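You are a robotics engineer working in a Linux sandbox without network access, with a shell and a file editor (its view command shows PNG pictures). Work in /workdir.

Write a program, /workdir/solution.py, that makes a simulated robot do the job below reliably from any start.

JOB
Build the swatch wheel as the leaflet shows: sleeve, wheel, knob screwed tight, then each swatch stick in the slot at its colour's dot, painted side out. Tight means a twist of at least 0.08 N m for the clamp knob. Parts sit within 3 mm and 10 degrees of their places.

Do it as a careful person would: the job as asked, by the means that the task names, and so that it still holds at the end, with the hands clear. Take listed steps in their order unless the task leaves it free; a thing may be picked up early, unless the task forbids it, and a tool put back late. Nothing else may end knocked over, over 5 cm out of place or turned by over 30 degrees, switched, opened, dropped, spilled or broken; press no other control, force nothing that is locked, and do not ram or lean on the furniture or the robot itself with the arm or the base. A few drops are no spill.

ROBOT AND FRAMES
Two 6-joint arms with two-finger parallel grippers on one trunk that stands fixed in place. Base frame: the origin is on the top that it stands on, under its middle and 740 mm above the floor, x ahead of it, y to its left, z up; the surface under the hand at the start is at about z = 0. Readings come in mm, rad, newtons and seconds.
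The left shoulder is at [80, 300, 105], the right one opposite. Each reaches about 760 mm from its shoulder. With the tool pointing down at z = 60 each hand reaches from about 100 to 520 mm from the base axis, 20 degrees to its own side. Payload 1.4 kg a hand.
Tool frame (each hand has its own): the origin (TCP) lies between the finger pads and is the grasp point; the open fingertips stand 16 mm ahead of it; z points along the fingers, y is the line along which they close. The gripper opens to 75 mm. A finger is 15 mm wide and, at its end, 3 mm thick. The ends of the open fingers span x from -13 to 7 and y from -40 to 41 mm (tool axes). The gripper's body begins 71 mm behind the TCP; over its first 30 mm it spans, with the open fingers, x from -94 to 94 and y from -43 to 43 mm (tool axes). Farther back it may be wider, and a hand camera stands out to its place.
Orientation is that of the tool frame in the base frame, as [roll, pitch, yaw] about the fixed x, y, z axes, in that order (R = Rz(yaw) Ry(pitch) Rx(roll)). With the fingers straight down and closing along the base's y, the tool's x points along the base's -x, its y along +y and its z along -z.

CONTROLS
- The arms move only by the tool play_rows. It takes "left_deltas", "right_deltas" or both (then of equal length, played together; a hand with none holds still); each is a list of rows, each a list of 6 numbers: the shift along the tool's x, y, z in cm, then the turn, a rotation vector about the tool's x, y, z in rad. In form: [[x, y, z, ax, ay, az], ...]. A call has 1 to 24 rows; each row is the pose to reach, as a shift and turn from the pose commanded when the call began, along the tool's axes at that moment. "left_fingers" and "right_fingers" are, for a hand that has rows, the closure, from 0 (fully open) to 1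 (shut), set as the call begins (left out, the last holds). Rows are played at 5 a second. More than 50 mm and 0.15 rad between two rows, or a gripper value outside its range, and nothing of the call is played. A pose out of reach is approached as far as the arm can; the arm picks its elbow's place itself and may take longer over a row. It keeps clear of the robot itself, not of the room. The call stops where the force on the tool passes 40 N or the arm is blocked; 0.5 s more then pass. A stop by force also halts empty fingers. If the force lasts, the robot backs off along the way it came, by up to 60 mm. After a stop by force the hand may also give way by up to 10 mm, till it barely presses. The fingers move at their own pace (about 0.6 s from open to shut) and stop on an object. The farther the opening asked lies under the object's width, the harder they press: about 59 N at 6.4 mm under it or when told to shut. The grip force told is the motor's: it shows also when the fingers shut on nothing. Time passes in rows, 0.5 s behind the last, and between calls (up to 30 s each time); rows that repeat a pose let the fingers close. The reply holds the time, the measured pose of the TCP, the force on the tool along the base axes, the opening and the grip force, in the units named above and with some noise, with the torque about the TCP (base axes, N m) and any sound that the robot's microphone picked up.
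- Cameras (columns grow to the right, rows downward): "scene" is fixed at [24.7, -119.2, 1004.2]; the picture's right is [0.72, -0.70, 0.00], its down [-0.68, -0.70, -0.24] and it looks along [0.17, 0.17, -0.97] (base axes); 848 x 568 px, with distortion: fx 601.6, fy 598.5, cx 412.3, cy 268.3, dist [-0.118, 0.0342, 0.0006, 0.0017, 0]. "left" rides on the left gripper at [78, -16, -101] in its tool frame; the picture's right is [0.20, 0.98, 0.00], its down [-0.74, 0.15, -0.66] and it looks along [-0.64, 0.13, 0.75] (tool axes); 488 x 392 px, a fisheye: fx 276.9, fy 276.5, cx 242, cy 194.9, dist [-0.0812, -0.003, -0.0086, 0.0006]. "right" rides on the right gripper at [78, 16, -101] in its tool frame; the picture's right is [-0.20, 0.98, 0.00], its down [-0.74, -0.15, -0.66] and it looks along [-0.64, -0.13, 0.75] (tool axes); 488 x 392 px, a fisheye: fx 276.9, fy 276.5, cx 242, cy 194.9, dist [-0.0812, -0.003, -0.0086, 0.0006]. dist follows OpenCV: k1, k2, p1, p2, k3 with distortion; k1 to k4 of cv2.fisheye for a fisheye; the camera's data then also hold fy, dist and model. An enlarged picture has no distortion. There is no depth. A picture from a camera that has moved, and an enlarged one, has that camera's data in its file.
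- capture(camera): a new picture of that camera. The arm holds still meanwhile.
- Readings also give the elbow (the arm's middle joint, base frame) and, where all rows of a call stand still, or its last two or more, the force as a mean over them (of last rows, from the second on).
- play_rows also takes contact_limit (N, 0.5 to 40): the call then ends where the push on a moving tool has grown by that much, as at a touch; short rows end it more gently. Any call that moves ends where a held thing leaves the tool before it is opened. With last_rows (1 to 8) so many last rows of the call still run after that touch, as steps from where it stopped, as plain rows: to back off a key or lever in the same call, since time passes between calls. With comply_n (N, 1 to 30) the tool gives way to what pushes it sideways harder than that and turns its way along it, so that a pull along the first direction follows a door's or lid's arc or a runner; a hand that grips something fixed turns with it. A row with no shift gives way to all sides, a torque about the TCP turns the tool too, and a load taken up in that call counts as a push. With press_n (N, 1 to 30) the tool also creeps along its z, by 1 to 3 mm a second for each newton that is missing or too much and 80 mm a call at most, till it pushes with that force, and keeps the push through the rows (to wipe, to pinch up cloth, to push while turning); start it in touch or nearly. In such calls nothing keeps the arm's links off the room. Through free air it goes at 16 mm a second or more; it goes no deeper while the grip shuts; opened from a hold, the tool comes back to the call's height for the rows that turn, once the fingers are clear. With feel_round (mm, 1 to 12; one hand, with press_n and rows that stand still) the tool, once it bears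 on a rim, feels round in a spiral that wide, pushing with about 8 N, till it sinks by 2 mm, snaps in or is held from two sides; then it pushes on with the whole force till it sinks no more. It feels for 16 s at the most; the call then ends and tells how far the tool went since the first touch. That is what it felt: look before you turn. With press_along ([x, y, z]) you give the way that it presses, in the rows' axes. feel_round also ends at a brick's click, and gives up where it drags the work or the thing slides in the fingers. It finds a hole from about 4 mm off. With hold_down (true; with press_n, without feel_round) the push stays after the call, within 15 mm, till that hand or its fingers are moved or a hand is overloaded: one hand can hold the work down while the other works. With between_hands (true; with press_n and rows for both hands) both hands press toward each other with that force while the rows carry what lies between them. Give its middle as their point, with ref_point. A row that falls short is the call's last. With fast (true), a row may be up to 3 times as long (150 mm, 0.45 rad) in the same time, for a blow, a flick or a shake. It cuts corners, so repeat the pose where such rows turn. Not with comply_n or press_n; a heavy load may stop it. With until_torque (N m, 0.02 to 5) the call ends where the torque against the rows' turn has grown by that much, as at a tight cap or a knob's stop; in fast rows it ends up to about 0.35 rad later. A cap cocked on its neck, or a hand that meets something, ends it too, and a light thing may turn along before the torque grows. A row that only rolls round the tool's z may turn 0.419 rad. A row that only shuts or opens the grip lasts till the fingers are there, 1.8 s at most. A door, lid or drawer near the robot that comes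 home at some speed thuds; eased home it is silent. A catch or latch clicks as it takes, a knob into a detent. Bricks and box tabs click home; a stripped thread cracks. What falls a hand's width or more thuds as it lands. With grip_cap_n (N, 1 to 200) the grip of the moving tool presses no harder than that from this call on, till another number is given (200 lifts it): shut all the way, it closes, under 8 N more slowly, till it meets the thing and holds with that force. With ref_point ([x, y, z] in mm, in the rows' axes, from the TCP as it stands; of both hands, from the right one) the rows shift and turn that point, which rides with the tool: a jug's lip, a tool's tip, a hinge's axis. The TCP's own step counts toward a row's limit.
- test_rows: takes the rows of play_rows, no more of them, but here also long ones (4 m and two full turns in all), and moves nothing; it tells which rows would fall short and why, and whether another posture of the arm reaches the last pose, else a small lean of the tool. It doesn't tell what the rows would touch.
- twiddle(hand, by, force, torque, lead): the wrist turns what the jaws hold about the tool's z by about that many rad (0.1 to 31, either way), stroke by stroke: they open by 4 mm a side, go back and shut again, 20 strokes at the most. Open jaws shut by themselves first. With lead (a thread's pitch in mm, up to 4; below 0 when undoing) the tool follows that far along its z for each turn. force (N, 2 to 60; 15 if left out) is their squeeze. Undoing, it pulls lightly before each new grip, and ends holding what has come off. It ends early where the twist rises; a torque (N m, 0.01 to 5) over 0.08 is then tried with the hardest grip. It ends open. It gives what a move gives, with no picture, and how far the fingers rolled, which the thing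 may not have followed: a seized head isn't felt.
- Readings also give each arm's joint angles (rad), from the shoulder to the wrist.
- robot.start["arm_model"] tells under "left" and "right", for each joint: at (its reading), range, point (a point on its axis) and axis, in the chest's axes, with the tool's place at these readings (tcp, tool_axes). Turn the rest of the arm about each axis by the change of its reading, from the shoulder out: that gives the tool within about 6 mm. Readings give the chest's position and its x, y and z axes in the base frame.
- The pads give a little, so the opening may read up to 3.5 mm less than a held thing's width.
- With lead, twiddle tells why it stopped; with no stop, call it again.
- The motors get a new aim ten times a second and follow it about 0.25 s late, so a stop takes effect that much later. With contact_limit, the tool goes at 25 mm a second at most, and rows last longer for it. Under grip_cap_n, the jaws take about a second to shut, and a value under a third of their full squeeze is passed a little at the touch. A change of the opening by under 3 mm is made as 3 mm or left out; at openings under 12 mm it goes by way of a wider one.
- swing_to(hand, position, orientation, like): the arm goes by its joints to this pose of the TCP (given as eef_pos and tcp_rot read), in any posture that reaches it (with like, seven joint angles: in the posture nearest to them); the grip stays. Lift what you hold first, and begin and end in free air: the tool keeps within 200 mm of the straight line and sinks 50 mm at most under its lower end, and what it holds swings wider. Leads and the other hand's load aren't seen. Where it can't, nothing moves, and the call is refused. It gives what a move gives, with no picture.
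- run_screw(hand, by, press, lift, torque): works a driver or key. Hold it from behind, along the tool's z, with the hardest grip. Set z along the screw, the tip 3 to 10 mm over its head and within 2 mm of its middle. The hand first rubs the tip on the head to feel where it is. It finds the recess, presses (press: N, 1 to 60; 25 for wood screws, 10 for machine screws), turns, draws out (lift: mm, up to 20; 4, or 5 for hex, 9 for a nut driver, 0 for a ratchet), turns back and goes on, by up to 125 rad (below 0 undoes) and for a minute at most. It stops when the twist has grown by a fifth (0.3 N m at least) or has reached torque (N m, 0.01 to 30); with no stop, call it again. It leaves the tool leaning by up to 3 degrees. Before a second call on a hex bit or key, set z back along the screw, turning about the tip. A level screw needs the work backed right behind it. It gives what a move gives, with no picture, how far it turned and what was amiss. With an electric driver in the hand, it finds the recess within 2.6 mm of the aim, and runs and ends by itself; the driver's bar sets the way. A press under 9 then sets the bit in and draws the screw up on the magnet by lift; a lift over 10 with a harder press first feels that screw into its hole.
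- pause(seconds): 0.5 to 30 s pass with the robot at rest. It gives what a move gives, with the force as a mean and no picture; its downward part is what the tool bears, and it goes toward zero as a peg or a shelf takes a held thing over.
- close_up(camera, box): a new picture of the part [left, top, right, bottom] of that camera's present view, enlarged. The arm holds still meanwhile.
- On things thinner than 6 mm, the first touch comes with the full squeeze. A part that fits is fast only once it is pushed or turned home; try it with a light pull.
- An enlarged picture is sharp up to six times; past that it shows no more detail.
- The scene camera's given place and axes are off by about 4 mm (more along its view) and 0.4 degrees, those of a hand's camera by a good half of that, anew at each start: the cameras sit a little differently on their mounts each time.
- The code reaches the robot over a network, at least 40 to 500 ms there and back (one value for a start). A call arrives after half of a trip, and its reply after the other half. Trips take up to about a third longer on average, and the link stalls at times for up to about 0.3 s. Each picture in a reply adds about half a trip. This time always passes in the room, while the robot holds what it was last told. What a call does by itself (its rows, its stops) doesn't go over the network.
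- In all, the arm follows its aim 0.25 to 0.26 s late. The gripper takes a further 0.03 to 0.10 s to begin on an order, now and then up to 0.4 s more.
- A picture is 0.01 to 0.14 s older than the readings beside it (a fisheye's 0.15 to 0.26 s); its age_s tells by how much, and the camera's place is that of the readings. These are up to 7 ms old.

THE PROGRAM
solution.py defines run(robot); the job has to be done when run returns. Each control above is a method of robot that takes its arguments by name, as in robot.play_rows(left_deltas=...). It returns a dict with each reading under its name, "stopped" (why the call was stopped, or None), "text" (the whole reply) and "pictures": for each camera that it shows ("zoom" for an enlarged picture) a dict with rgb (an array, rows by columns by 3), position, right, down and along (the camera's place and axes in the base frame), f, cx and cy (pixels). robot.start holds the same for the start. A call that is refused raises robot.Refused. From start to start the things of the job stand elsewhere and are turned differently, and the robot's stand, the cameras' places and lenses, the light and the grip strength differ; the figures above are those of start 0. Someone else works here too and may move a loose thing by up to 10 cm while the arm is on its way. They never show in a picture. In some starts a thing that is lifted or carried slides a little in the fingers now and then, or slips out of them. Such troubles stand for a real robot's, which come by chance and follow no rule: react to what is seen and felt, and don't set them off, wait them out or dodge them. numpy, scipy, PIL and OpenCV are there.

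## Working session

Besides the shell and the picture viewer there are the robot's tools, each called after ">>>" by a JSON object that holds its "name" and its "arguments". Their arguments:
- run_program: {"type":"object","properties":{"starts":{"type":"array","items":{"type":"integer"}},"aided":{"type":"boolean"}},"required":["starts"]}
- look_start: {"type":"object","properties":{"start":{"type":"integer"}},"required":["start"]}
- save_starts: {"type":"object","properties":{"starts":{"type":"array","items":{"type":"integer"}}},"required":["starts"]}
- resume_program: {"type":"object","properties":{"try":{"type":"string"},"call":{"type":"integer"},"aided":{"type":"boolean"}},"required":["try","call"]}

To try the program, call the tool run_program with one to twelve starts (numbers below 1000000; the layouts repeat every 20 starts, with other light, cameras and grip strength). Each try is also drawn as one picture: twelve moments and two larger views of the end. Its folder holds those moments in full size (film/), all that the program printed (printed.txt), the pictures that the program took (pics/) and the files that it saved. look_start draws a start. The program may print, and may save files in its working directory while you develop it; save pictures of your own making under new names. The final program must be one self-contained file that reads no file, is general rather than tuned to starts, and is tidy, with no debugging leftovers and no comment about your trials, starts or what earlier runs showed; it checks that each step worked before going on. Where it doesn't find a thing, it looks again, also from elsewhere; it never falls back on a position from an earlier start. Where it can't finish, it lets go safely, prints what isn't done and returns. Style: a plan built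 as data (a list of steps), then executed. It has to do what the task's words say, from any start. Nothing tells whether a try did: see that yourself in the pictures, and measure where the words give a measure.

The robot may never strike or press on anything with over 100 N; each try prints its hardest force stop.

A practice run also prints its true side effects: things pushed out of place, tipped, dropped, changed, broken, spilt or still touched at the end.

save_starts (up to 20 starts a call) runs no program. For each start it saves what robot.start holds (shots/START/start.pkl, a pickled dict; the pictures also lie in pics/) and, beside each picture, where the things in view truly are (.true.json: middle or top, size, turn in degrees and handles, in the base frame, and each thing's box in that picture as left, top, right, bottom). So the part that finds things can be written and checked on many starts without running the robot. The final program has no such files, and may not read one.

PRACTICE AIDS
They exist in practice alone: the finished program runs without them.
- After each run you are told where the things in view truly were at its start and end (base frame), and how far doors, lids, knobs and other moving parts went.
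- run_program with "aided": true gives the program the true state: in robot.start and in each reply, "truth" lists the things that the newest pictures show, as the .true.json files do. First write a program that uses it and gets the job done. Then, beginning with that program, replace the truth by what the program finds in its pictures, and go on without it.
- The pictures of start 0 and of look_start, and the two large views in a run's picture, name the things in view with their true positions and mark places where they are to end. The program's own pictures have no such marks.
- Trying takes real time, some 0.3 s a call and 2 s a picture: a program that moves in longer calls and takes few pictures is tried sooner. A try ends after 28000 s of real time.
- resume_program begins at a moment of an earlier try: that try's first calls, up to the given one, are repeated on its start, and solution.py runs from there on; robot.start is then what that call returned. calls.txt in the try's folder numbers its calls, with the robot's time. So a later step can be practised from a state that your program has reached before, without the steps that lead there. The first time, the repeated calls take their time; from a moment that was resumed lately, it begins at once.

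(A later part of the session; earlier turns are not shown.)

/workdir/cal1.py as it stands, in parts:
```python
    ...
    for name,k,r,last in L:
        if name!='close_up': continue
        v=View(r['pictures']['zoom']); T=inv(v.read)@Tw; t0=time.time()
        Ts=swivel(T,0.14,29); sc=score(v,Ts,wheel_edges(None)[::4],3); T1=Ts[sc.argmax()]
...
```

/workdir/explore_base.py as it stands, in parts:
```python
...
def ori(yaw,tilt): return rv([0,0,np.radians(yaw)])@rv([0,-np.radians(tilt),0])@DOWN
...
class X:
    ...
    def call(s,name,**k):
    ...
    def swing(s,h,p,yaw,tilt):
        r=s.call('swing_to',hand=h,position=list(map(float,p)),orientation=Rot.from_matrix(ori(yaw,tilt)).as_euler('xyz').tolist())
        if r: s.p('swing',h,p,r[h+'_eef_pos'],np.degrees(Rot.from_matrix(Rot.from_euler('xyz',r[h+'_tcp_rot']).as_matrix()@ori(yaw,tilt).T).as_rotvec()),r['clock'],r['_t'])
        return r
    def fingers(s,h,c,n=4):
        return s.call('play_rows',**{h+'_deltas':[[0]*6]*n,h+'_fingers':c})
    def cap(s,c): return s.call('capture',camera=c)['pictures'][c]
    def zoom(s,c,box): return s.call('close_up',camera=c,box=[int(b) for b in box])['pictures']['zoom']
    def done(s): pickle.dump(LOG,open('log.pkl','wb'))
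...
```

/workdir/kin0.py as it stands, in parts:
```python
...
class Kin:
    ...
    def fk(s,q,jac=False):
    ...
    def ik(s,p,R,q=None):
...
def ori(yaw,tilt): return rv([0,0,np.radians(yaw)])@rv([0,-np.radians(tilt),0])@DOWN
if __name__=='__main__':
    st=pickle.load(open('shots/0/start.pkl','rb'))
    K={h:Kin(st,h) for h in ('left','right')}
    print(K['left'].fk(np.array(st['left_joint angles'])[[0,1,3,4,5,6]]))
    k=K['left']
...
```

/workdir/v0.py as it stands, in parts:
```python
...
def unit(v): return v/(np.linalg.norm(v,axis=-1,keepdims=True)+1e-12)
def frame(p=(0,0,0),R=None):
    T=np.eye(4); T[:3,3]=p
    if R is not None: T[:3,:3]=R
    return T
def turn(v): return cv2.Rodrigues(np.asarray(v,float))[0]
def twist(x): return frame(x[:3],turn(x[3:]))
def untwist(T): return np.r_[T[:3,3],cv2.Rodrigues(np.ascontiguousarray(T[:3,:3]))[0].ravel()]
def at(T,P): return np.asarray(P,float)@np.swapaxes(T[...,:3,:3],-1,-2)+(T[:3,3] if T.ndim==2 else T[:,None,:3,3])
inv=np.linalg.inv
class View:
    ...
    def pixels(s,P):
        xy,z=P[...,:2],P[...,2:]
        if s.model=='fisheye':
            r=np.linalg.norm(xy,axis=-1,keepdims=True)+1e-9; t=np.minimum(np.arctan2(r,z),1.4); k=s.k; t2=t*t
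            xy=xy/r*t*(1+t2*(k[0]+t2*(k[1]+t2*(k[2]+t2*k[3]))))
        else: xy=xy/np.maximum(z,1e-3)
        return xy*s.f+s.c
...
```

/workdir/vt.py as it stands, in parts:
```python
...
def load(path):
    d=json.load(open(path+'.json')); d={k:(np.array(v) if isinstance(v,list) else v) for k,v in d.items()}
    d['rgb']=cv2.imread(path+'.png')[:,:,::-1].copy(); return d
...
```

```bash
cd /workdir; cat > cal2.py <<'EOF'
from v0 import *
from kin0 import Kin
D=pickle.load(open('cal1.pkl','rb'))
def torques(k,q):
    # point masses at elbow, wrist, hand
    R=np.eye(3);t=np.zeros(3);A=[];P=[]
    for i in range(6):
        A.append(R@k.ax[i]);P.append(R@k.pt[i]+t)
        Ri=turn(k.ax[i]*(q[i]-k.at[i])); t=t+R@(k.pt[i]-Ri@k.pt[i]); R=R@Ri
    p=R@k.p0+t; z=(R@k.R0)[:,2]
    ms=[(2,1.4,(P[1]+P[2])/2),(3,1.0,(P[2]+P[3])/2),(4,0.45,P[4]),(5,0.4,P[5]),(6,0.7,p-110*z)]
    return np.array([sum(m*np.cross(c-P[i],[0,0,-9.81e-3])@A[i] for n,m,c in ms if n>i) for i in range(6)])
for st,(am,rows) in D.items():
  for h in ('left','right'):
    k=Kin({'arm_model':am},h); R=[r for r in rows if r['h']==h and r['g']>0.6]
    for r in R:
        q,ok=k.ik(r['tool'][:3,3],r['tool'][:3,:3],r['q']); r['qq']=q; r['tau']=torques(k,q)
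    print(st,h,len(R),'ik-vs-read joint',np.degrees(np.std([r['qq']-r['q'] for r in R],0)),np.degrees(np.mean([r['qq']-r['q'] for r in R],0)))
    M=untwist(inv(R[0]['tool'])@R[0]['read']); Ms=np.array([untwist(inv(twist(M))@inv(r['tool'])@r['read']) for r in R]); print('  mount scatter',Ms.std(0)*[1,1,1,57,57,57]); mount=twist(M)@twist(Ms.mean(0))
    for name,use in (('offs',0),('offs+flex',1),('offs+flex+base',2)):
        def res(x,prior=True):
            out=[]
            for r in R:
                dq=x[:6]+(x[6:12]*r['tau'] if use else 0)
                p0,R0=k.fk(r['qq']); p,Rr=k.fk(r['qq']+dq)
                C=twist(x[24:30]*(use>1))@frame(p,Rr)@inv(frame(p0,R0))@r['read']@twist(x[12:18])
                e=untwist(inv(r['T'])@inv(C)@r['Tw']@twist(x[18:24]))
                out.append(e*[1,1,1,230,230,230])
            out=np.array(out)
            if not prior: return out
            return np.r_[out.ravel(),x[:6]/0.05*.5,x[6:12]/0.02*.5,x[12:15]/2*.5,x[15:18]/0.004*.5,x[18:21]/[.3,.3,.5]*.5,x[21:24]/[.001,.001,.005]*.5,x[24:27]/3*.5,x[27:]/.01*.5]
        s=least_squares(res,np.zeros(30),x_scale='jac'); x=s.x; e=res(x,False)
        print(' ',name,'rms',e.std(0)/[1,1,1,4,4,4],'off',np.degrees(x[:6]).round(1),'flex',np.degrees(x[6:12]).round(2),'cam',x[12:15].round(1),np.degrees(x[15:18]).round(1),'wh',x[18:21].round(1), (x[24:27].round(1),np.degrees(x[27:]).round(1)) if use>1 else '')
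EOF
python3 cal2.py
```

```text
5 left 26 ik-vs-read joint [0.051 0.052 0.068 0.073 0.044 0.063] [-0.01   0.005 -0.005 -0.002  0.007 -0.009]
  mount scatter [0.289 0.195 0.222 0.07  0.046 0.037]
  offs rms [1.17  0.808 0.983 0.089 0.105 0.11 ] off [ 0.2  0.5 -0.6  2.6  1.1 -2. ] flex [-0. -0.  0. -0.  0. -0.] cam [ 1.2 -1.8  2.6] [0.  0.2 0.1] wh [-0.3  4.1 -0. ] 
  offs+flex rms [1.229 0.578 0.669 0.15  0.125 0.107] off [ 0.2  1.1 -2.9  3.1  1.1 -2.1] flex [-0.   -0.07  0.27  0.25  0.64  0.03] cam [ 1.3 -4.1  4.1] [0.1 0.2 0.1] wh [-0.2  3.6 -0.2] 
  offs+flex+base rms [0.508 0.24  0.277 0.07  0.082 0.107] off [-0.6 -0.1 -0.6  2.7  1.2 -2.2] flex [ 0.    0.01  0.11  0.27  0.53 -0.03] cam [ 1.5 -0.4 -0.8] [0.1 0.2 0.1] wh [-0.   0.1  0.1] (array([ 5. , -1.1, -2.4]), array([-0.2, -0.2, -1. ]))
5 right 13 ik-vs-read joint [0.036 0.064 0.083 0.079 0.043 0.042] [ 0.005 -0.011  0.003  0.027 -0.03  -0.018]
  mount scatter [0.188 0.191 0.276 0.035 0.035 0.042]
  offs rms [0.744 0.911 1.189 0.166 0.078 0.089] off [ 0.6  0.3 -0.3 -1.1  0.   0.4] flex [ 0. -0. -0.  0. -0.  0.] cam [ 0.9  0.1 -5.5] [-0.1 -0.1 -0.1] wh [ 1.5 -0.3  0.6] 
  offs+flex rms [0.77  0.972 0.693 0.079 0.109 0.089] off [ 0.5 -0.9  0.1 -1.7 -0.1  0.3] flex [ 0.    0.08  0.1   0.16  0.53 -0.01] cam [ 1.6  0.9 -4.8] [ 0.  -0.2 -0.3] wh [ 0.9 -0.2  0.3] 
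  offs+flex+base rms [0.602 0.645 0.225 0.055 0.057 0.076] off [ 0.7  0.2 -0.6 -1.8 -0.3  0.4] flex [ 0.    0.03  0.12  0.13  0.55 -0.01] cam [ 1.4  2.1 -2.5] [ 0.2 -0.1 -0.1] wh [ 0.  -0.   0.1] (array([-2.8, -3.3, -2.5]), array([-0.3, -0.5, -0.6]))
8 left 26 ik-vs-read joint [0.058 0.048 0.054 0.053 0.06  0.077] [ 0.008  0.005 -0.006 -0.01   0.006 -0.008]
  mount scatter [0.257 0.177 0.229 0.044 0.049 0.034]
  offs rms [0.782 1.135 0.883 0.154 0.12  0.093] off [ 0.1 -0.4  0.4 -2.  -0.1  2.2] flex [-0.  0. -0.  0. -0.  0.] cam [-0.9  0.2 -7.7] [-0.4  0.1  0.2] wh [-3.3  1.7  0.2] 
  offs+flex rms [0.82  1.135 0.6   0.173 0.115 0.098] off [ 0.1 -0.9  1.8 -2.4 -0.1  2.2] flex [ 0.    0.08 -0.16  0.15 -1.15 -0.25] cam [-0.9  1.8 -8.5] [-0.5  0.1  0.1] wh [-2.9  1.5  0.1] 
  offs+flex+base rms [0.32  0.307 0.319 0.054 0.059 0.097] off [ 0.8  0.6 -0.4 -2.6 -0.2  2.1] flex [ 0.    0.03  0.09  0.17  0.04 -0.19] cam [-1.1  1.2 -2.9] [-0.   0.1  0.1] wh [-0.  0.  0.] (array([-4.7,  0.8, -0.3]), array([-0.1, -1.1,  0.9]))
8 right 13 ik-vs-read joint [0.041 0.055 0.095 0.066 0.059 0.064] [-0.005  0.016  0.008  0.007 -0.039 -0.019]
  mount scatter [0.399 0.201 0.267 0.045 0.027 0.039]
  offs rms [ 5.457  8.4   13.561  1.436  0.813  0.152] off [ 0.9  0.5  1.1 -4.  -0.7  0. ] flex [ 0. -0.  0.  0. -0.  0.] cam [-0.3  3.7 -9.3] [-1.4 -0.9 -0.7] wh [-1.9 -1.7  2.6] 
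  offs+flex rms [ 4.878  8.805 13.149  1.459  0.739  0.159] off [ 0.8 -1.8  1.2 -5.4 -0.9 -0. ] flex [0.   0.17 0.08 2.56 6.06 0.13] cam [ 0.1 -0.2 -5.7] [-1.3 -1.2 -0.9] wh [-1.3 -1.   1.4] 
  offs+flex+base rms [ 4.483  8.554 13.145  1.41   0.806  0.16 ] off [ 0.9 -0.5 -5.3 -2.9 -1.4 -0. ] flex [-0.    0.05  0.52  2.17  4.53  0.03] cam [-0.   5.  -5.3] [-1.6 -0.8 -0.6] wh [-0.1 -0.   0.6] (array([ -8.1,  -3.1, -21.2]), array([-2.1,  0. , -1.6]))
13 left 26 ik-vs-read joint [0.055 0.07  0.062 0.068 0.056 0.067] [ 0.023  0.009  0.003 -0.007 -0.003  0.023]
  mount scatter [0.283 0.201 0.141 0.039 0.052 0.024]
  offs rms [0.468 0.298 0.324 0.09  0.157 0.108] off [-0.  -0.2  0.4 -0.5  0.1  0.1] flex [ 0. -0. -0. -0. -0.  0.] cam [ 1.3 -1.3 -3. ] [-0.2 -0.1 -0.1] wh [0.1 0.2 0.4] 
  offs+flex rms [0.431 0.251 0.309 0.086 0.165 0.107] off [-0.  -0.3  0.5 -0.5  0.1  0.1] flex [-0.    0.02 -0.04  0.25  0.21 -0.16] cam [ 1.3 -1.7 -2.7] [-0.2 -0.1 -0.1] wh [0.1 0.2 0.1] 
  offs+flex+base rms [0.431 0.222 0.216 0.055 0.055 0.105] off [ 0.2  0.2 -0.1 -0.7  0.1  0.1] flex [ 0.    0.03  0.1   0.22  0.52 -0.19] cam [ 1.3 -1.4 -1.6] [ 0.1 -0.  -0.1] wh [ 0.  -0.   0.1] (array([ 0.3,  1.3, -2.1]), array([-0., -1.,  0.]))
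13 right 14 ik-vs-read joint [0.041 0.062 0.079 0.063 0.05  0.074] [-0.008  0.007 -0.011  0.028  0.002  0.016]
  mount scatter [0.207 0.22  0.214 0.033 0.044 0.026]
  offs rms [0.717 0.956 0.643 0.095 0.117 0.127] off [-0.3  0.7  0.1  1.3 -0.6 -1.5] flex [ 0.  0. -0.  0.  0. -0.] cam [-1.7  1.8  0.3] [-0.  -0.3 -0.2] wh [-0.1  0.   0.2] 
  offs+flex rms [0.734 0.938 0.447 0.09  0.079 0.131] off [-0.4  0.4 -1.   1.5 -0.6 -1.6] flex [0.   0.03 0.14 0.28 0.79 0.08] cam [-1.3  0.5  1.4] [ 0.  -0.3 -0.2] wh [-0.  -0.   0.2] 
  offs+flex+base rms [0.739 0.896 0.307 0.088 0.051 0.128] off [-0.4  0.7 -1.1  1.6 -0.7 -1.5] flex [-0.    0.02  0.14  0.14  0.73  0.09] cam [-1.5  1.9  1.6] [ 0.2 -0.3 -0.2] wh [-0.  -0.   0.1] (array([ 0.8, -1.1, -2.6]), array([ 0.1, -0.5,  0.1]))
```

```bash
cd /workdir; cat explore_base.py > solution.py; sed -n '/^class Kin/,/^DOWN/p' kin0.py | grep -v '^DOWN' >> solution.py; cat >> solution.py <<'EOF'
def run(robot):
    x=X(robot); rng=np.random.default_rng(1); data=[]
    for h,p,yaw,t in (('left',[350,200,170],-30,25),('right',[400,-150,170],60,35)):
        k=Kin(robot.start,h)
        x.swing(h,p,yaw,t); 
        q=k.at.copy(); base=k.pt[0]; az=np.arctan2(p[1]-base[1],p[0]-base[0]); q[0]=az*k.ax[0][2]
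        q0,ok=k.ik(np.array(p,float),ori(yaw,t),q)
        cmd=[np.array(p,float),ori(yaw,t)]
        def play(poses,tag,**kw):
            rows=[np.r_[cmd[1].T@(P-cmd[0])/10,Rot.from_matrix(cmd[1].T@R).as_rotvec()].tolist() for P,R in poses]
            r=x.call('play_rows',**{h+'_deltas':rows},**kw); cmd[:]=poses[-1]
            pm=np.array(r[h+'_eef_pos']); Rm=Rot.from_euler('xyz',r[h+'_tcp_rot']).as_matrix()
            data.append((h,tag,k.ik(*cmd,q0)[0],k.ik(pm,Rm,q0)[0],cmd[0].copy(),cmd[1].copy(),pm,Rm,r[h+'_contact_force']))
        P0,R0=cmd
        # all joints, triangle
        for s in [1,2,3,4,5,6,7,8,7,6,5,4,3,2,1,0,-1,-2,-3,-4,-5,-6,-7,-8,-7,-6,-5,-4,-3,-2,-1,0]:
            play([k.fk(q0+0.003*s*np.array([1,1,-1,1,1,1]))],'tri')
        side=np.cross([0,0,1],[np.cos(az),np.sin(az),0])
        for tag,n,lat in (('D4',4,0),('D4s',4,4),('D10s',10,4)):
            for i in range(6):
                d=np.r_[rng.uniform(-1.5,1.5,2),0]
                up=[(P0+d+[0,0,16]+lat*side,R0)]*2
                play(up+[(P0+d+[0,0,16*(1-j/n)]+lat*side*max(0,1-2*j/n),R0) for j in range(1,n+1)],tag)
                if i%2: play([(P0+d+[0,0,-2*j],R0) for j in (1,2)],tag+'+4')
        for tag,per in (('dith1',1),('dith2',2)):
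            for i in range(6):
                d=np.r_[rng.uniform(-1.5,1.5,2),0]; qq=k.ik(P0+d,R0,q0)[0]; N=8*per
                play([k.fk(qq+(-1)**(j//per)*(1-(j//per)/8)*np.array([.01,.02,-.02,.012,.01,.01])) for j in range(N)]+[k.fk(qq)],tag)
                if i%2: play([(P0+d+[0,0,-2*j],R0) for j in (1,2)],tag+'+4')
        for i in range(3): play([tuple(cmd)]*5,'rest')
    pickle.dump(data,open('data.pkl','wb'))
EOF
```

```text
(no output)
```

>>> {"name": "run_program", "arguments": {"starts": [5,8]}}

```text
start 5: the program ran to its end; ended at 253 s after 162 calls; force stops 0; side effects: none; picture: runs/006_start5/film.png
truly, at the start (base frame, mm): spacer sleeve middle [387.0, -165.0, 33.0], turned -94.0 degrees; slotted wheel middle [357.0, 208.0, 25.0], turned -20.0 degrees; red swatch stick middle [227.0, 152.0, 45.0], turned -90.0 degrees; orange swatch stick middle [227.0, -160.0, 45.0], turned -90.0 degrees; yellow swatch stick middle [227.0, 288.0, 45.0], turned -90.0 degrees; green swatch stick middle [227.0, -228.0, 45.0], turned -90.0 degrees; teal swatch stick middle [227.0, 220.0, 45.0], turned -90.0 degrees; blue swatch stick middle [227.0, -92.0, 45.0], turned -90.0 degrees; purple swatch stick middle [227.0, -262.0, 45.0], turned -90.0 degrees; pink swatch stick middle [227.0, 322.0, 45.0], turned -90.0 degrees; brown swatch stick middle [227.0, -194.0, 45.0], turned -90.0 degrees; black swatch stick middle [227.0, 254.0, 45.0], turned -90.0 degrees; white swatch stick middle [227.0, -126.0, 45.0], turned -90.0 degrees; grey swatch stick middle [227.0, 186.0, 45.0], turned -90.0 degrees; clamp knob middle [322.0, -215.0, 17.0], turned -174.0 degrees; swatch wheel leaflet middle [600.0, 96.0, 133.0], turned -92.0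 degrees
truly, at the end (base frame, mm): spacer sleeve middle [387.0, -165.0, 33.0], turned -94.0 degrees; slotted wheel middle [357.0, 208.0, 25.0], turned -20.0 degrees; red swatch stick middle [227.0, 152.0, 45.0], turned -90.0 degrees; orange swatch stick middle [227.0, -160.0, 45.0], turned -90.0 degrees; yellow swatch stick middle [227.0, 288.0, 45.0], turned -90.0 degrees; green swatch stick middle [227.0, -228.0, 45.0], turned -90.0 degrees; teal swatch stick middle [227.0, 220.0, 45.0], turned -90.0 degrees; blue swatch stick middle [227.0, -92.0, 45.0], turned -90.0 degrees; purple swatch stick middle [227.0, -262.0, 45.0], turned -90.0 degrees; pink swatch stick middle [227.0, 322.0, 45.0], turned -90.0 degrees; brown swatch stick middle [227.0, -194.0, 45.0], turned -90.0 degrees; black swatch stick middle [227.0, 254.0, 45.0], turned -90.0 degrees; white swatch stick middle [227.0, -126.0, 45.0], turned -90.0 degrees; grey swatch stick middle [227.0, 186.0, 45.0], turned -90.0 degrees; clamp knob middle [322.0, -215.0, 17.0], turned -174.0 degrees; swatch wheel foot middle [295.0, 30.0, 63.0], turned -90.0 degrees

start 8: the program ran to its end; ended at 290 s after 162 calls; force stops 0; side effects: none; picture: runs/006_start8/film.png
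truly, at the start (base frame, mm): spacer sleeve middle [435.0, -156.0, 33.0], turned -20.0 degrees; slotted wheel middle [348.0, 253.0, 25.0], turned 108.0 degrees; red swatch stick middle [227.0, 152.0, 45.0], turned -90.0 degrees; orange swatch stick middle [227.0, -160.0, 45.0], turned -90.0 degrees; yellow swatch stick middle [227.0, 288.0, 45.0], turned -90.0 degrees; green swatch stick middle [227.0, -228.0, 45.0], turned -90.0 degrees; teal swatch stick middle [227.0, 220.0, 45.0], turned -90.0 degrees; blue swatch stick middle [227.0, -92.0, 45.0], turned -90.0 degrees; purple swatch stick middle [227.0, -262.0, 45.0], turned -90.0 degrees; pink swatch stick middle [227.0, 322.0, 45.0], turned -90.0 degrees; brown swatch stick middle [227.0, -194.0, 45.0], turned -90.0 degrees; black swatch stick middle [227.0, 254.0, 45.0], turned -90.0 degrees; white swatch stick middle [227.0, -126.0, 45.0], turned -90.0 degrees; grey swatch stick middle [227.0, 186.0, 45.0], turned -90.0 degrees; clamp knob middle [360.0, -205.0, 17.0], turned -90.0 degrees; swatch wheel leaflet middle [579.0, 155.0, 133.0], turned -88.0 degrees
truly, at the end (base frame, mm): spacer sleeve middle [435.0, -156.0, 33.0], turned -20.0 degrees; slotted wheel middle [348.0, 253.0, 25.0], turned 108.0 degrees; red swatch stick middle [227.0, 152.0, 45.0], turned -90.0 degrees; orange swatch stick middle [227.0, -160.0, 45.0], turned -90.0 degrees; yellow swatch stick middle [227.0, 288.0, 45.0], turned -90.0 degrees; green swatch stick middle [227.0, -228.0, 45.0], turned -90.0 degrees; teal swatch stick middle [227.0, 220.0, 45.0], turned -90.0 degrees; blue swatch stick middle [227.0, -92.0, 45.0], turned -90.0 degrees; purple swatch stick middle [227.0, -262.0, 45.0], turned -90.0 degrees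; pink swatch stick middle [227.0, 322.0, 45.0], turned -90.0 degrees; brown swatch stick middle [227.0, -194.0, 45.0], turned -90.0 degrees; black swatch stick middle [227.0, 254.0, 45.0], turned -90.0 degrees; white swatch stick middle [227.0, -126.0, 45.0], turned -90.0 degrees; grey swatch stick middle [227.0, 186.0, 45.0], turned -90.0 degrees; clamp knob middle [360.0, -205.0, 17.0], turned -90.0 degrees; swatch wheel foot middle [295.0, 30.0, 63.0], turned -90.0 degrees
```

```bash
cd /workdir; cat > an1.py <<'EOF'
import pickle,glob,numpy as np
np.set_printoptions(precision=1,suppress=True,linewidth=200)
for d in sorted(glob.glob('runs/006_*')):
    D=pickle.load(open(d+'/data.pkl','rb'))
    for h in ('left','right'):
        T=[r for r in D if r[0]==h and r[1]=='tri']
        lag=np.array([r[2]-r[3] for r in T])*1000
        if h=='left':
            for j in range(6): print(' j',j+1,' '.join(f'{v:.0f}' for v in lag[:,j]))
        for tag in dict.fromkeys(r[1] for r in D):
            if tag=='tri': continue
            T=[r for r in D if r[0]==h and r[1]==tag]
            e=np.array([r[6]+r[7]@r[5].T@[0,0,-65]-r[4]-[0,0,-65] for r in T]); lag=np.array([r[2]-r[3] for r in T])*1000
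            print(d[-7:],h,tag.ljust(8),'tip err',e.mean(0),'sd',e.std(0),' lag',lag.mean(0),'sd',lag.std(0))
EOF
python3 an1.py
```

```text
 j 1 5 4 -0 4 5 6 -1 4 1 1 -1 1 -1 -0 -6 -8 -6 -5 -6 -4 -5 -8 -8 -4 -1 -2 1 3 3 5 5 8
 j 2 -8 -4 -2 1 4 5 3 4 1 -0 -5 -7 -9 -12 -9 -11 -7 -10 -11 -7 -9 -12 -11 -8 -5 -2 0 3 6 9 6 9
 j 3 14 8 7 4 -1 -1 -4 -8 -5 -2 3 5 7 13 10 12 6 8 9 6 8 10 11 8 5 1 -2 -4 -7 -10 -9 -12
 j 4 -8 -3 -2 1 4 4 4 8 5 2 -4 -1 -4 -9 -9 -13 -6 -6 -8 -6 -9 -12 -15 -12 -9 -4 -2 1 4 7 4 7
 j 5 -1 2 1 5 8 11 1 6 3 -0 -3 -3 -6 -4 -10 -12 -8 -9 -11 -4 -6 -9 -8 -5 -2 -2 3 7 5 7 7 10
 j 6 -6 -5 -2 2 4 7 0 4 1 -1 -2 -1 -2 1 -4 -6 -9 -5 -7 -5 -6 -9 -6 -9 -6 -5 0 3 5 7 4 7
_start5 left D4       tip err [ 0.3 -0.5  1.1] sd [0.6 0.6 1.1]  lag [ 2.  -3.1  7.2 -4.9  5.3  2.4] sd [1.9 1.9 3.4 2.2 1.4 2.4]
_start5 left D4+4     tip err [-0.  -0.7  0.3] sd [0.3 0.6 0.9]  lag [ 1.  -6.7  8.5 -6.9  4.8  1.4] sd [2.4 2.  2.6 1.9 1.3 2.1]
_start5 left D4s      tip err [0.2 0.4 1.5] sd [0.7 0.6 1.8]  lag [  3.3  -6.5  13.  -11.3   3.8   4.9] sd [1.3 3.1 6.3 3.7 1.  1.6]
_start5 left D4s+4    tip err [-0.   0.4  0.4] sd [0.5 0.3 0.8]  lag [ 3.  -7.   9.3 -8.8  3.6  3.9] sd [1.1 1.  2.7 0.9 1.4 1.3]
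_start5 left D10s     tip err [0.5 0.7 1.4] sd [0.4 0.3 0.7]  lag [ 3.9 -4.9 10.6 -8.6  3.3  5.4] sd [1.4 2.8 1.7 1.9 1.5 1.5]
_start5 left D10s+4   tip err [-0.   0.5 -0. ] sd [0.3 0.1 0.3]  lag [ 3.1 -5.3  6.  -6.1  3.8  5.1] sd [0.1 2.3 1.3 1.4 0.5 0.2]
_start5 left dith1    tip err [-1.  -0.3 -1.6] sd [0.4 0.6 0.6]  lag [-2.7 -2.6 -2.7 -0.3 -2.  -2.6] sd [2.2 2.3 2.1 2.  1.  2. ]
_start5 left dith1+4  tip err [-0.3 -0.1  2.3] sd [0.8 0.1 0.9]  lag [ -0.3  -3.2  12.7 -11.9   0.1  -1.3] sd [1.6 1.9 3.4 3.6 1.4 1.9]
_start5 left dith2    tip err [-0.3 -0.1 -0.6] sd [1.  0.4 0.5]  lag [-0.6 -1.4 -0.7 -0.2 -0.3 -0.5] sd [0.5 3.  3.8 0.6 1.1 1.6]
_start5 left dith2+4  tip err [-0.3 -0.1  1.5] sd [0.3 0.5 0.3]  lag [-1.5 -0.9  7.2 -7.  -1.3 -0.4] sd [2.1 0.9 2.3 1.9 1.3 2.1]
_start5 left rest     tip err [-0.5 -0.8  1.1] sd [0. 0. 0.]  lag [-2.9 -0.7  5.3 -5.3 -0.2 -1.3] sd [0.  0.4 0.5 0.5 0.1 0.5]
_start5 right D4       tip err [0.7 0.  1.6] sd [0.7 0.6 1.6]  lag [ 3.   0.8  3.9 -2.4  5.7  5.2] sd [1.8 3.7 5.2 3.1 1.1 1.8]
_start5 right D4+4     tip err [ 0.6 -0.   0.3] sd [0.8 0.7 1.2]  lag [ 3.1 -2.9  3.9 -2.7  5.6  5.1] sd [1.7 3.1 7.3 4.6 0.7 0.4]
_start5 right D4s      tip err [-0.6  0.8  2.5] sd [0.4 0.5 1.7]  lag [-2.  -0.2  9.9 -9.4  0.4 -1. ] sd [1.5 2.  4.  1.8 1.7 1.3]
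_start5 right D4s+4    tip err [-1.   0.4  0.4] sd [0.6 0.6 0.9]  lag [-1.7 -2.8  6.2 -8.4  0.8  1.2] sd [1.5 1.6 3.5 1.  1.2 1.5]
_start5 right D10s     tip err [-0.1  0.8  1.7] sd [0.4 0.6 1.1]  lag [-2.2 -3.5 10.9 -8.9 -0.1 -0.3] sd [1.1 2.3 1.4 1.7 1.2 1.3]
_start5 right D10s+4   tip err [-0.3  0.8  0.5] sd [0.3 0.2 0.7]  lag [-2.2 -5.1  8.9 -7.9 -0.2 -0.4] sd [0.2 2.7 0.5 1.1 0.6 0.6]
_start5 right dith1    tip err [-0.6  0.2 -2. ] sd [0.7 0.4 1.3]  lag [-1.9 -5.  -0.5 -0.9 -1.6 -0.4] sd [0.8 2.9 4.2 2.1 1.3 2.5]
_start5 right dith1+4  tip err [-0.   0.5  0.5] sd [0.3 0.6 1. ]  lag [-2.2 -6.7 11.  -9.4 -1.3  0.2] sd [1.5 2.7 0.7 2.  0.6 1.9]
_start5 right dith2    tip err [-0.7  0.3 -0.1] sd [0.5 0.3 0.5]  lag [-2.1  0.6 -0.7 -0.9 -1.7 -1.1] sd [1.5 1.1 2.6 3.  1.5 2.3]
_start5 right dith2+4  tip err [-0.   0.4  1.6] sd [0.2 0.5 0.6]  lag [-1.5 -1.   7.6 -6.1 -1.4 -1.9] sd [1.3 1.7 2.5 2.5 0.8 1.1]
_start5 right rest     tip err [-0.2  0.9  2. ] sd [0.  0.  0.1]  lag [-1.8  1.   6.1 -4.7  0.6 -1.5] sd [0.1 0.3 0.7 0.5 0.2 0.5]
 j 1 4 3 5 0 3 6 6 8 6 3 1 -2 -3 -5 -7 -8 -9 -8 -10 -3 -5 -2 -3 -6 -3 0 0 2 5 3 4 -1
 j 2 -5 -1 1 1 4 7 7 5 1 -2 -5 -8 -9 -9 -7 -10 -13 -13 -10 -6 -8 -12 -10 -13 -8 -4 -0 3 6 7 8 7
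 j 3 9 4 1 2 -1 -4 -9 -9 -2 1 4 7 9 10 10 13 16 13 12 4 5 8 9 14 8 5 -0 -3 -6 -8 -10 -12
 j 4 -3 3 4 0 3 6 10 6 -0 2 -1 -4 -4 -5 -7 -10 -13 -11 -12 -5 -7 -11 -12 -14 -8 -5 -0 3 6 -1 3 6
 j 5 -4 -1 3 2 5 8 6 10 7 5 2 -1 -3 -5 -5 -7 -9 -8 -14 -3 -5 -4 -8 -7 -3 -0 2 4 8 6 9 3
 j 6 -4 -1 2 2 5 8 4 8 4 2 -1 -4 -7 -10 -7 -8 -9 -5 -10 -3 -4 -2 -6 -2 1 4 5 5 6 7 9 1
_start8 left D4       tip err [-0.  -0.4  2.3] sd [0.5 0.5 0.7]  lag [ 0.  -0.6  9.2 -7.7  2.   1.1] sd [1.6 1.5 2.  1.  1.1 2.6]
_start8 left D4+4     tip err [ 0.3 -1.   2.1] sd [0.4 0.3 0.6]  lag [-1.6 -3.7 11.7 -8.3  1.7  0.4] sd [1.1 2.  1.9 1.  0.7 0.9]
_start8 left D4s      tip err [0.8 0.7 1.6] sd [0.6 0.5 0.9]  lag [ 3.5 -5.3 11.5 -8.3  2.   4. ] sd [1.9 1.7 2.7 3.2 1.5 2.1]
_start8 left D4s+4    tip err [ 0.2  0.7 -0.1] sd [0.2 0.4 0.8]  lag [ 2.6 -8.1  8.5 -7.8  1.   2.4] sd [0.2 0.1 3.4 3.4 1.9 0.6]
_start8 left D10s     tip err [0.5 0.3 0.8] sd [0.4 0.8 0.9]  lag [ 1.9 -5.8  9.2 -6.9  1.5  3.5] sd [1.9 2.2 2.6 1.9 1.4 2.1]
_start8 left D10s+4   tip err [ 0.1  0.2 -0.1] sd [0.7 0.9 0.8]  lag [ 0.9 -6.6  7.1 -6.2  1.3  3.1] sd [2.  0.5 2.8 1.  1.2 1.8]
_start8 left dith1    tip err [-1.2  0.2 -1.5] sd [0.3 0.4 0.6]  lag [-1.4 -1.1 -3.6 -0.8 -1.2 -0.1] sd [1.8 1.9 2.8 2.3 1.7 2.2]
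_start8 left dith1+4  tip err [ 0.7 -0.4  1.8] sd [0.5 0.2 0.8]  lag [-0.8 -2.9  9.8 -6.1 -0.4 -0.2] sd [1.  1.2 3.8 2.9 1.6 1.9]
_start8 left dith2    tip err [-0.5  0.  -0.9] sd [0.8 0.5 0.6]  lag [-1.  -0.3 -2.7  0.8 -0.7  0.4] sd [1.6 3.  3.3 1.9 2.4 2.5]
_start8 left dith2+4  tip err [-0.5 -0.4  2.1] sd [0.7 0.5 1.1]  lag [ -2.6  -2.8  11.4 -11.   -1.8  -1.5] sd [0.5 3.7 0.7 2.1 1.6 0.9]
_start8 left rest     tip err [-1.3 -0.1  3.2] sd [0. 0. 0.]  lag [ -1.8   1.6  11.4 -13.9  -0.7  -1.5] sd [0.3 0.5 0.5 0.6 0.6 0.3]
_start8 right D4       tip err [-0.7  0.9  2.7] sd [0.5 0.4 1.7]  lag [ -0.7  -0.2  10.4 -10.4   3.6  -0.2] sd [1.5 3.4 3.6 2.2 1.4 1.9]
_start8 right D4+4     tip err [-0.8  0.6  0.9] sd [0.4 0.7 1.4]  lag [  0.1  -4.3   9.4 -10.5   4.1   0.6] sd [2.1 3.8 4.  3.4 0.6 1.1]
_start8 right D4s      tip err [-1.6  0.6  2.1] sd [0.6 0.8 0.7]  lag [ -3.5  -0.4  10.  -12.3  -2.5  -4.6] sd [1.7 1.3 3.2 1.8 1.2 2.2]
_start8 right D4s+4    tip err [-1.   0.7  0.9] sd [0.2 0.8 0.5]  lag [-3.9 -3.4  9.1 -9.7 -3.1 -4. ] sd [1.4 1.7 2.1 1.7 1.1 2.3]
_start8 right D10s     tip err [-0.6  0.4  1. ] sd [0.7 0.3 1. ]  lag [-3.3 -3.5  9.3 -9.1 -4.  -3.4] sd [0.9 2.  3.8 2.1 1.3 1.3]
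_start8 right D10s+4   tip err [-0.9  0.5 -0.1] sd [0.3 0.4 0.5]  lag [-4.  -4.3  6.5 -7.2 -4.2 -3.5] sd [0.4 2.3 0.8 1.  1.2 0.8]
_start8 right dith1    tip err [-0.6  0.  -1.6] sd [0.4 0.4 0.9]  lag [-1.3 -3.  -1.5 -0.4 -1.5 -1. ] sd [1.  2.1 2.9 2.8 1.7 2.9]
_start8 right dith1+4  tip err [-0.1  0.1  1.5] sd [0.2 0.4 1.5]  lag [-1.4 -3.5 10.9 -9.7 -1.9 -0.7] sd [0.6 2.2 6.2 5.7 2.4 2.7]
_start8 right dith2    tip err [-0.6  0.3 -1.4] sd [0.5 0.3 0.4]  lag [-1.7 -1.2 -3.2  1.8 -1.2 -1.8] sd [1.2 1.4 2.3 3.4 1.5 1.6]
_start8 right dith2+4  tip err [-0.2  0.2  1. ] sd [0.  0.3 1.1]  lag [-0.8 -2.1  6.8 -6.3 -0.5 -1.8] sd [1.1 1.1 3.6 2.5 1.4 2.2]
_start8 right rest     tip err [-0.5 -0.4 -0.7] sd [0. 0. 0.]  lag [ 0.  -4.1  3.7 -5.6 -0.8  1. ] sd [0.1 0.2 0.4 0.2 0.  0.1]
```

```bash
cd /workdir; cat > cal3.py <<'EOF'
from v0 import *
from kin0 import Kin
import io,contextlib
D=pickle.load(open('cal1.pkl','rb'))
src=open('cal2.py').read(); exec(src[src.index('def torques'):src.index('for st,(am')])
def calib(st,h):
    am,rows=D[st]; k=Kin({'arm_model':am},h); R=[r for r in rows if r['h']==h and r['g']>0.7]
    for r in R: r['qq']=k.ik(r['tool'][:3,3],r['tool'][:3,:3],r['q'])[0]
    def cam(x,q,read):
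        p0,R0=k.fk(q); p,Rr=k.fk(q+x[:6]+x[6:12]*torques(k,q))
        return twist(x[18:24])@frame(p,Rr)@inv(frame(p0,R0))@read@twist(x[12:18])
    f0=np.radians([0,.03,.11,.2,.55,0])
    def res(x):
        out=[untwist(inv(r['T'])@inv(cam(x,r['qq'],r['read']))@r['Tw'])*[1,1,1,230,230,230] for r in R]
        return np.r_[np.ravel(out),x[:6]/0.05*.5,(x[6:12]-f0)/0.001*.5,x[12:15]/2*.5,x[15:18]/0.004*.5,x[18:21]/3*.5,x[21:]/.01*.5]
    x=least_squares(res,np.zeros(24),x_scale='jac').x
    return lambda last,read:cam(x,np.array(last[h+'_joint angles'])[[0,1,3,4,5,6]],read)
def views(path,cal):
    out=[]
    for name,k,r,last in pickle.load(open(path,'rb')):
        if name in('close_up','capture') and k['camera'] in cal:
            v=View(list(r['pictures'].values())[0]); v.T=cal[k['camera']](last,v.read); v.last=last; v.h=k['camera']; out.append(v)
    return out
def rect(v,o,ex,ey,w,h,s,grid=5):
    a,b=np.meshgrid((np.arange(int(w*s))-w*s/2)/s,(np.arange(int(h*s))-h*s/2)/s)
    P=np.array(o)+a[...,None]*np.array(ex)+b[...,None]*np.array(ey)
    m=v.pixels(at(inv(v.T),P)).astype(np.float32)
    im=cv2.remap(v.rgb,m,None,cv2.INTER_CUBIC).clip(0,255).astype(np.uint8)[:,:,::-1].copy(); ov=im.copy()
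    for g in np.arange(-100,101)*grid:
        x=int(round(w*s/2+g*s)); y=int(round(h*s/2+g*s)); c=(0,0,255) if g==0 else (255,255,0)
        cv2.line(ov,(x,0),(x,im.shape[0]),c,1); cv2.line(ov,(0,y),(im.shape[1],y),c,1)
    return cv2.addWeighted(im,0.75,ov,0.25,0)
if __name__=='__main__':
    cal={h:calib(5,h) for h in('left','right')}
    V=views('runs/004_start5/log.pkl',cal)
    a=rect(V[5],[226,271,50],[0,-1,0],[0,0,-1],70,80,12)
    e=V[1].T[:3,3]-[295,30,0]; e[2]=0; e=unit(e)
    b=rect(V[1],[295,30,90],np.cross([0,0,1],e),[0,0,-1],30,80,12)
    c=rect(V[7],[227,249,50],[1,0,0],[0,0,-1],30,80,12)
    cv2.imwrite('view/a.png',np.hstack([a,b,c])); print(V[1].T[:3,3],V[5].T[:3,3],V[7].T[:3,3])
EOF
python3 cal3.py
```

```text
[176.176 167.961 223.707] [ 83.321 233.99  167.344] [220.364 335.47  227.693]
```

View /workdir/view/a.png

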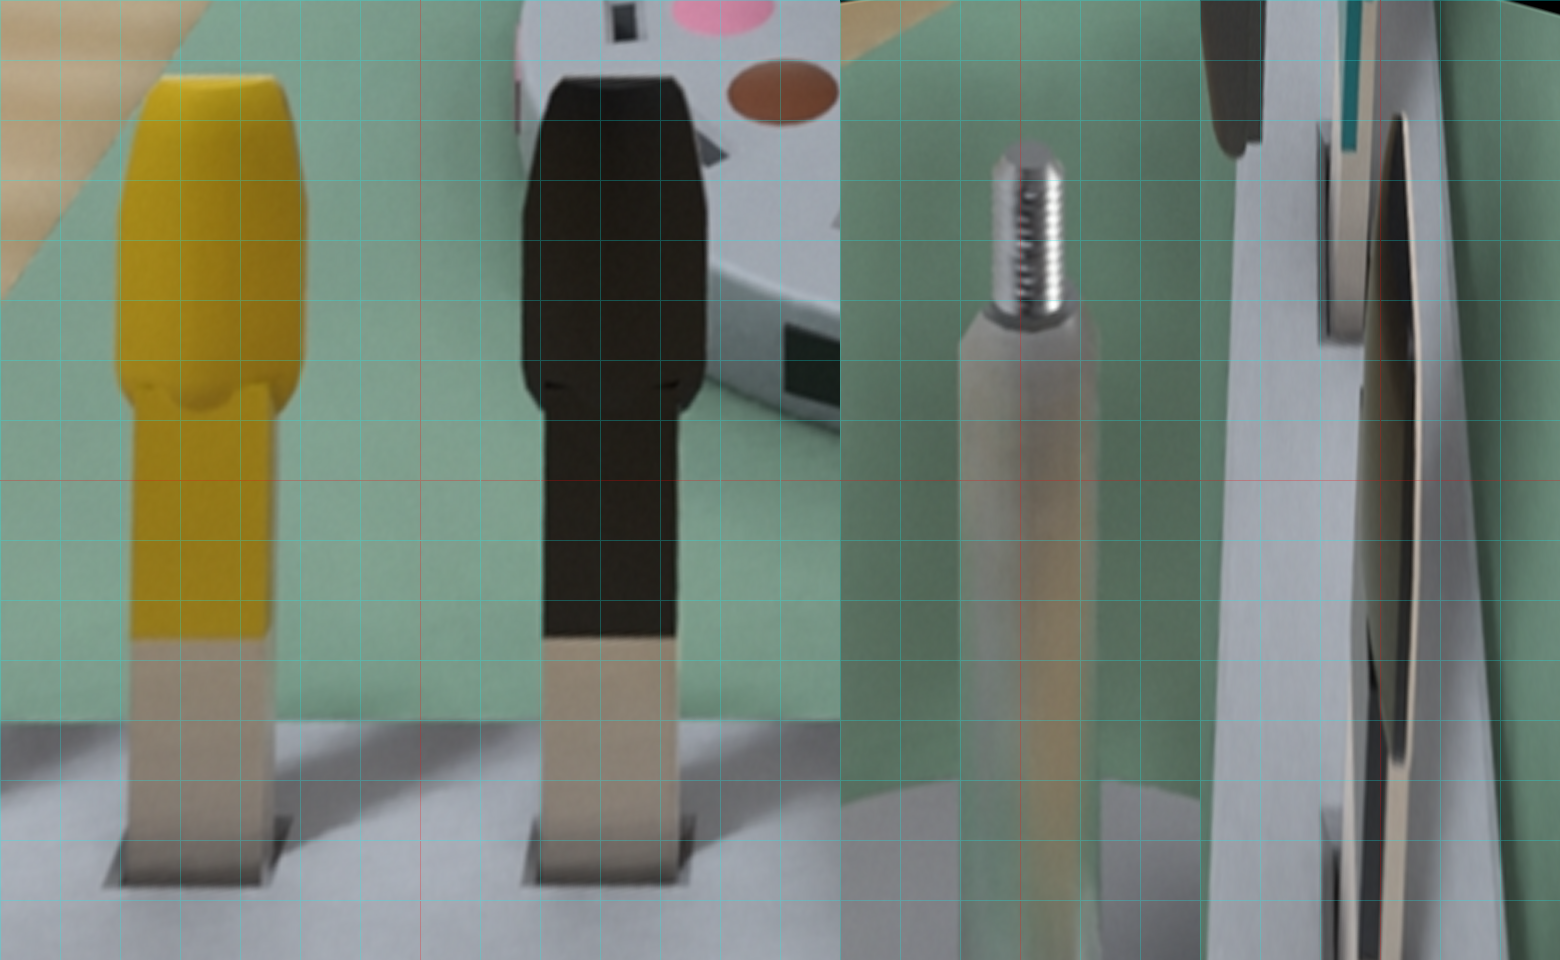

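```bash
cd /workdir; cat explore_base.py > solution.py; cat >> solution.py <<'EOF'
def pin(pic,P):
    d=np.array(P,float)-pic['position']; return np.array([pic['cx']+pic['f']*(d@pic['right'])/(d@pic['along']),pic['cy']+pic['f']*(d@pic['down'])/(d@pic['along'])])
def run(robot):
    x=X(robot); sc=robot.start['pictures']['scene']
    def z(P,half):
        u=pin(sc,P); x.zoom('scene',[max(0,u[0]-half*1.5),max(0,u[1]-half),u[0]+half*1.5,u[1]+half])
    for yaw,c in ((27,0.6),(-63,0.6)):
        x.swing('left',[330,330,130],yaw,0); x.fingers('left',c)
        z([330,330,230],160); z([330,330,150],60)
    for h in ('left','right'):
        for c in (0,0.4,0.7,1):
            x.fingers(h,c,6); x.cap(h); x.zoom(h,[150,110,330,200])
    x.done()
EOF
```

```text
(no output)
```

>>> {"name": "run_program", "arguments": {"starts": [14]}}

```text
start 14: the program ran to its end; ended at 28 s after 32 calls; force stops 0; side effects: none; picture: runs/007_start14/film.png
truly, at the start (base frame, mm): spacer sleeve middle [332.0, -127.0, 33.0], turned 29.0 degrees; slotted wheel middle [365.0, 235.0, 25.0], turned -70.0 degrees; red swatch stick middle [227.0, 152.0, 45.0], turned -90.0 degrees; orange swatch stick middle [227.0, -160.0, 45.0], turned -90.0 degrees; yellow swatch stick middle [227.0, 288.0, 45.0], turned -90.0 degrees; green swatch stick middle [227.0, -228.0, 45.0], turned -90.0 degrees; teal swatch stick middle [227.0, 220.0, 45.0], turned -90.0 degrees; blue swatch stick middle [227.0, -92.0, 45.0], turned -90.0 degrees; purple swatch stick middle [227.0, -262.0, 45.0], turned -90.0 degrees; pink swatch stick middle [227.0, 322.0, 45.0], turned -90.0 degrees; brown swatch stick middle [227.0, -194.0, 45.0], turned -90.0 degrees; black swatch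 stick middle [227.0, 254.0, 45.0], turned -90.0 degrees; white swatch stick middle [227.0, -126.0, 45.0], turned -90.0 degrees; grey swatch stick middle [227.0, 186.0, 45.0], turned -90.0 degrees; clamp knob middle [328.0, -221.0, 17.0], turned 138.0 degrees; green parts board middle [330.0, 30.0, 10.0], turned -90.0 degrees
truly, at the end (base frame, mm): spacer sleeve middle [332.0, -127.0, 33.0], turned 29.0 degrees; slotted wheel middle [365.0, 235.0, 25.0], turned -70.0 degrees; red swatch stick middle [227.0, 152.0, 45.0], turned -90.0 degrees; orange swatch stick middle [227.0, -160.0, 45.0], turned -90.0 degrees; yellow swatch stick middle [227.0, 288.0, 45.0], turned -90.0 degrees; green swatch stick middle [227.0, -228.0, 45.0], turned -90.0 degrees; teal swatch stick middle [227.0, 220.0, 45.0], turned -90.0 degrees; blue swatch stick middle [227.0, -92.0, 45.0], turned -90.0 degrees; purple swatch stick middle [227.0, -262.0, 45.0], turned -90.0 degrees; pink swatch stick middle [227.0, 322.0, 45.0], turned -90.0 degrees; brown swatch stick middle [227.0, -194.0, 45.0], turned -90.0 degrees; black swatch stick middle [227.0, 254.0, 45.0], turned -90.0 degrees; white swatch stick middle [227.0, -126.0, 45.0], turned -90.0 degrees; grey swatch stick middle [227.0, 186.0, 45.0], turned -90.0 degrees; clamp knob middle [328.0, -221.0, 17.0], turned 138.0 degrees; swatch wheel foot middle [295.0, 30.0, 63.0], turned -90.0 degrees
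```

```bash
cd /workdir; cat > an2.py <<'EOF'
from cal3 import *
L=pickle.load(open('runs/007_start14/log.pkl','rb')); ims=[]
for name,k,r,last in L:
    if name=='close_up' and k['camera']=='scene':
        v=View(r['pictures']['zoom']); v.T=v.read; v.rgb=255*(v.rgb/255)**0.6
        T=frame(last['left_eef_pos'],Rotation.from_euler('xyz',last['left_tcp_rot']).as_matrix()); d=T[:3,:3].T@(v.T[:3,3]-T[:3,3]); print(unit(d),last['left_width'])
        ex=T[:3,0] if abs(d[1])>abs(d[0]) else T[:3,1]
        big=v.f[0]<2500
        ims.append(rect(v,at(T,[0,0,-110 if big else -25]),ex,T[:3,2],*((260,300,2.4,20) if big else (104,120,6,10))))
cv2.imwrite('view/a.png',np.vstack([np.hstack(ims[:2]),np.hstack(ims[2:])]))
EOF
python3 an2.py
```

```text
[ 0.307  0.884 -0.353] 30.3
[ 0.307  0.884 -0.353] 30.3
[ 0.89  -0.287 -0.354] 30.3
[ 0.89  -0.287 -0.354] 30.3
```

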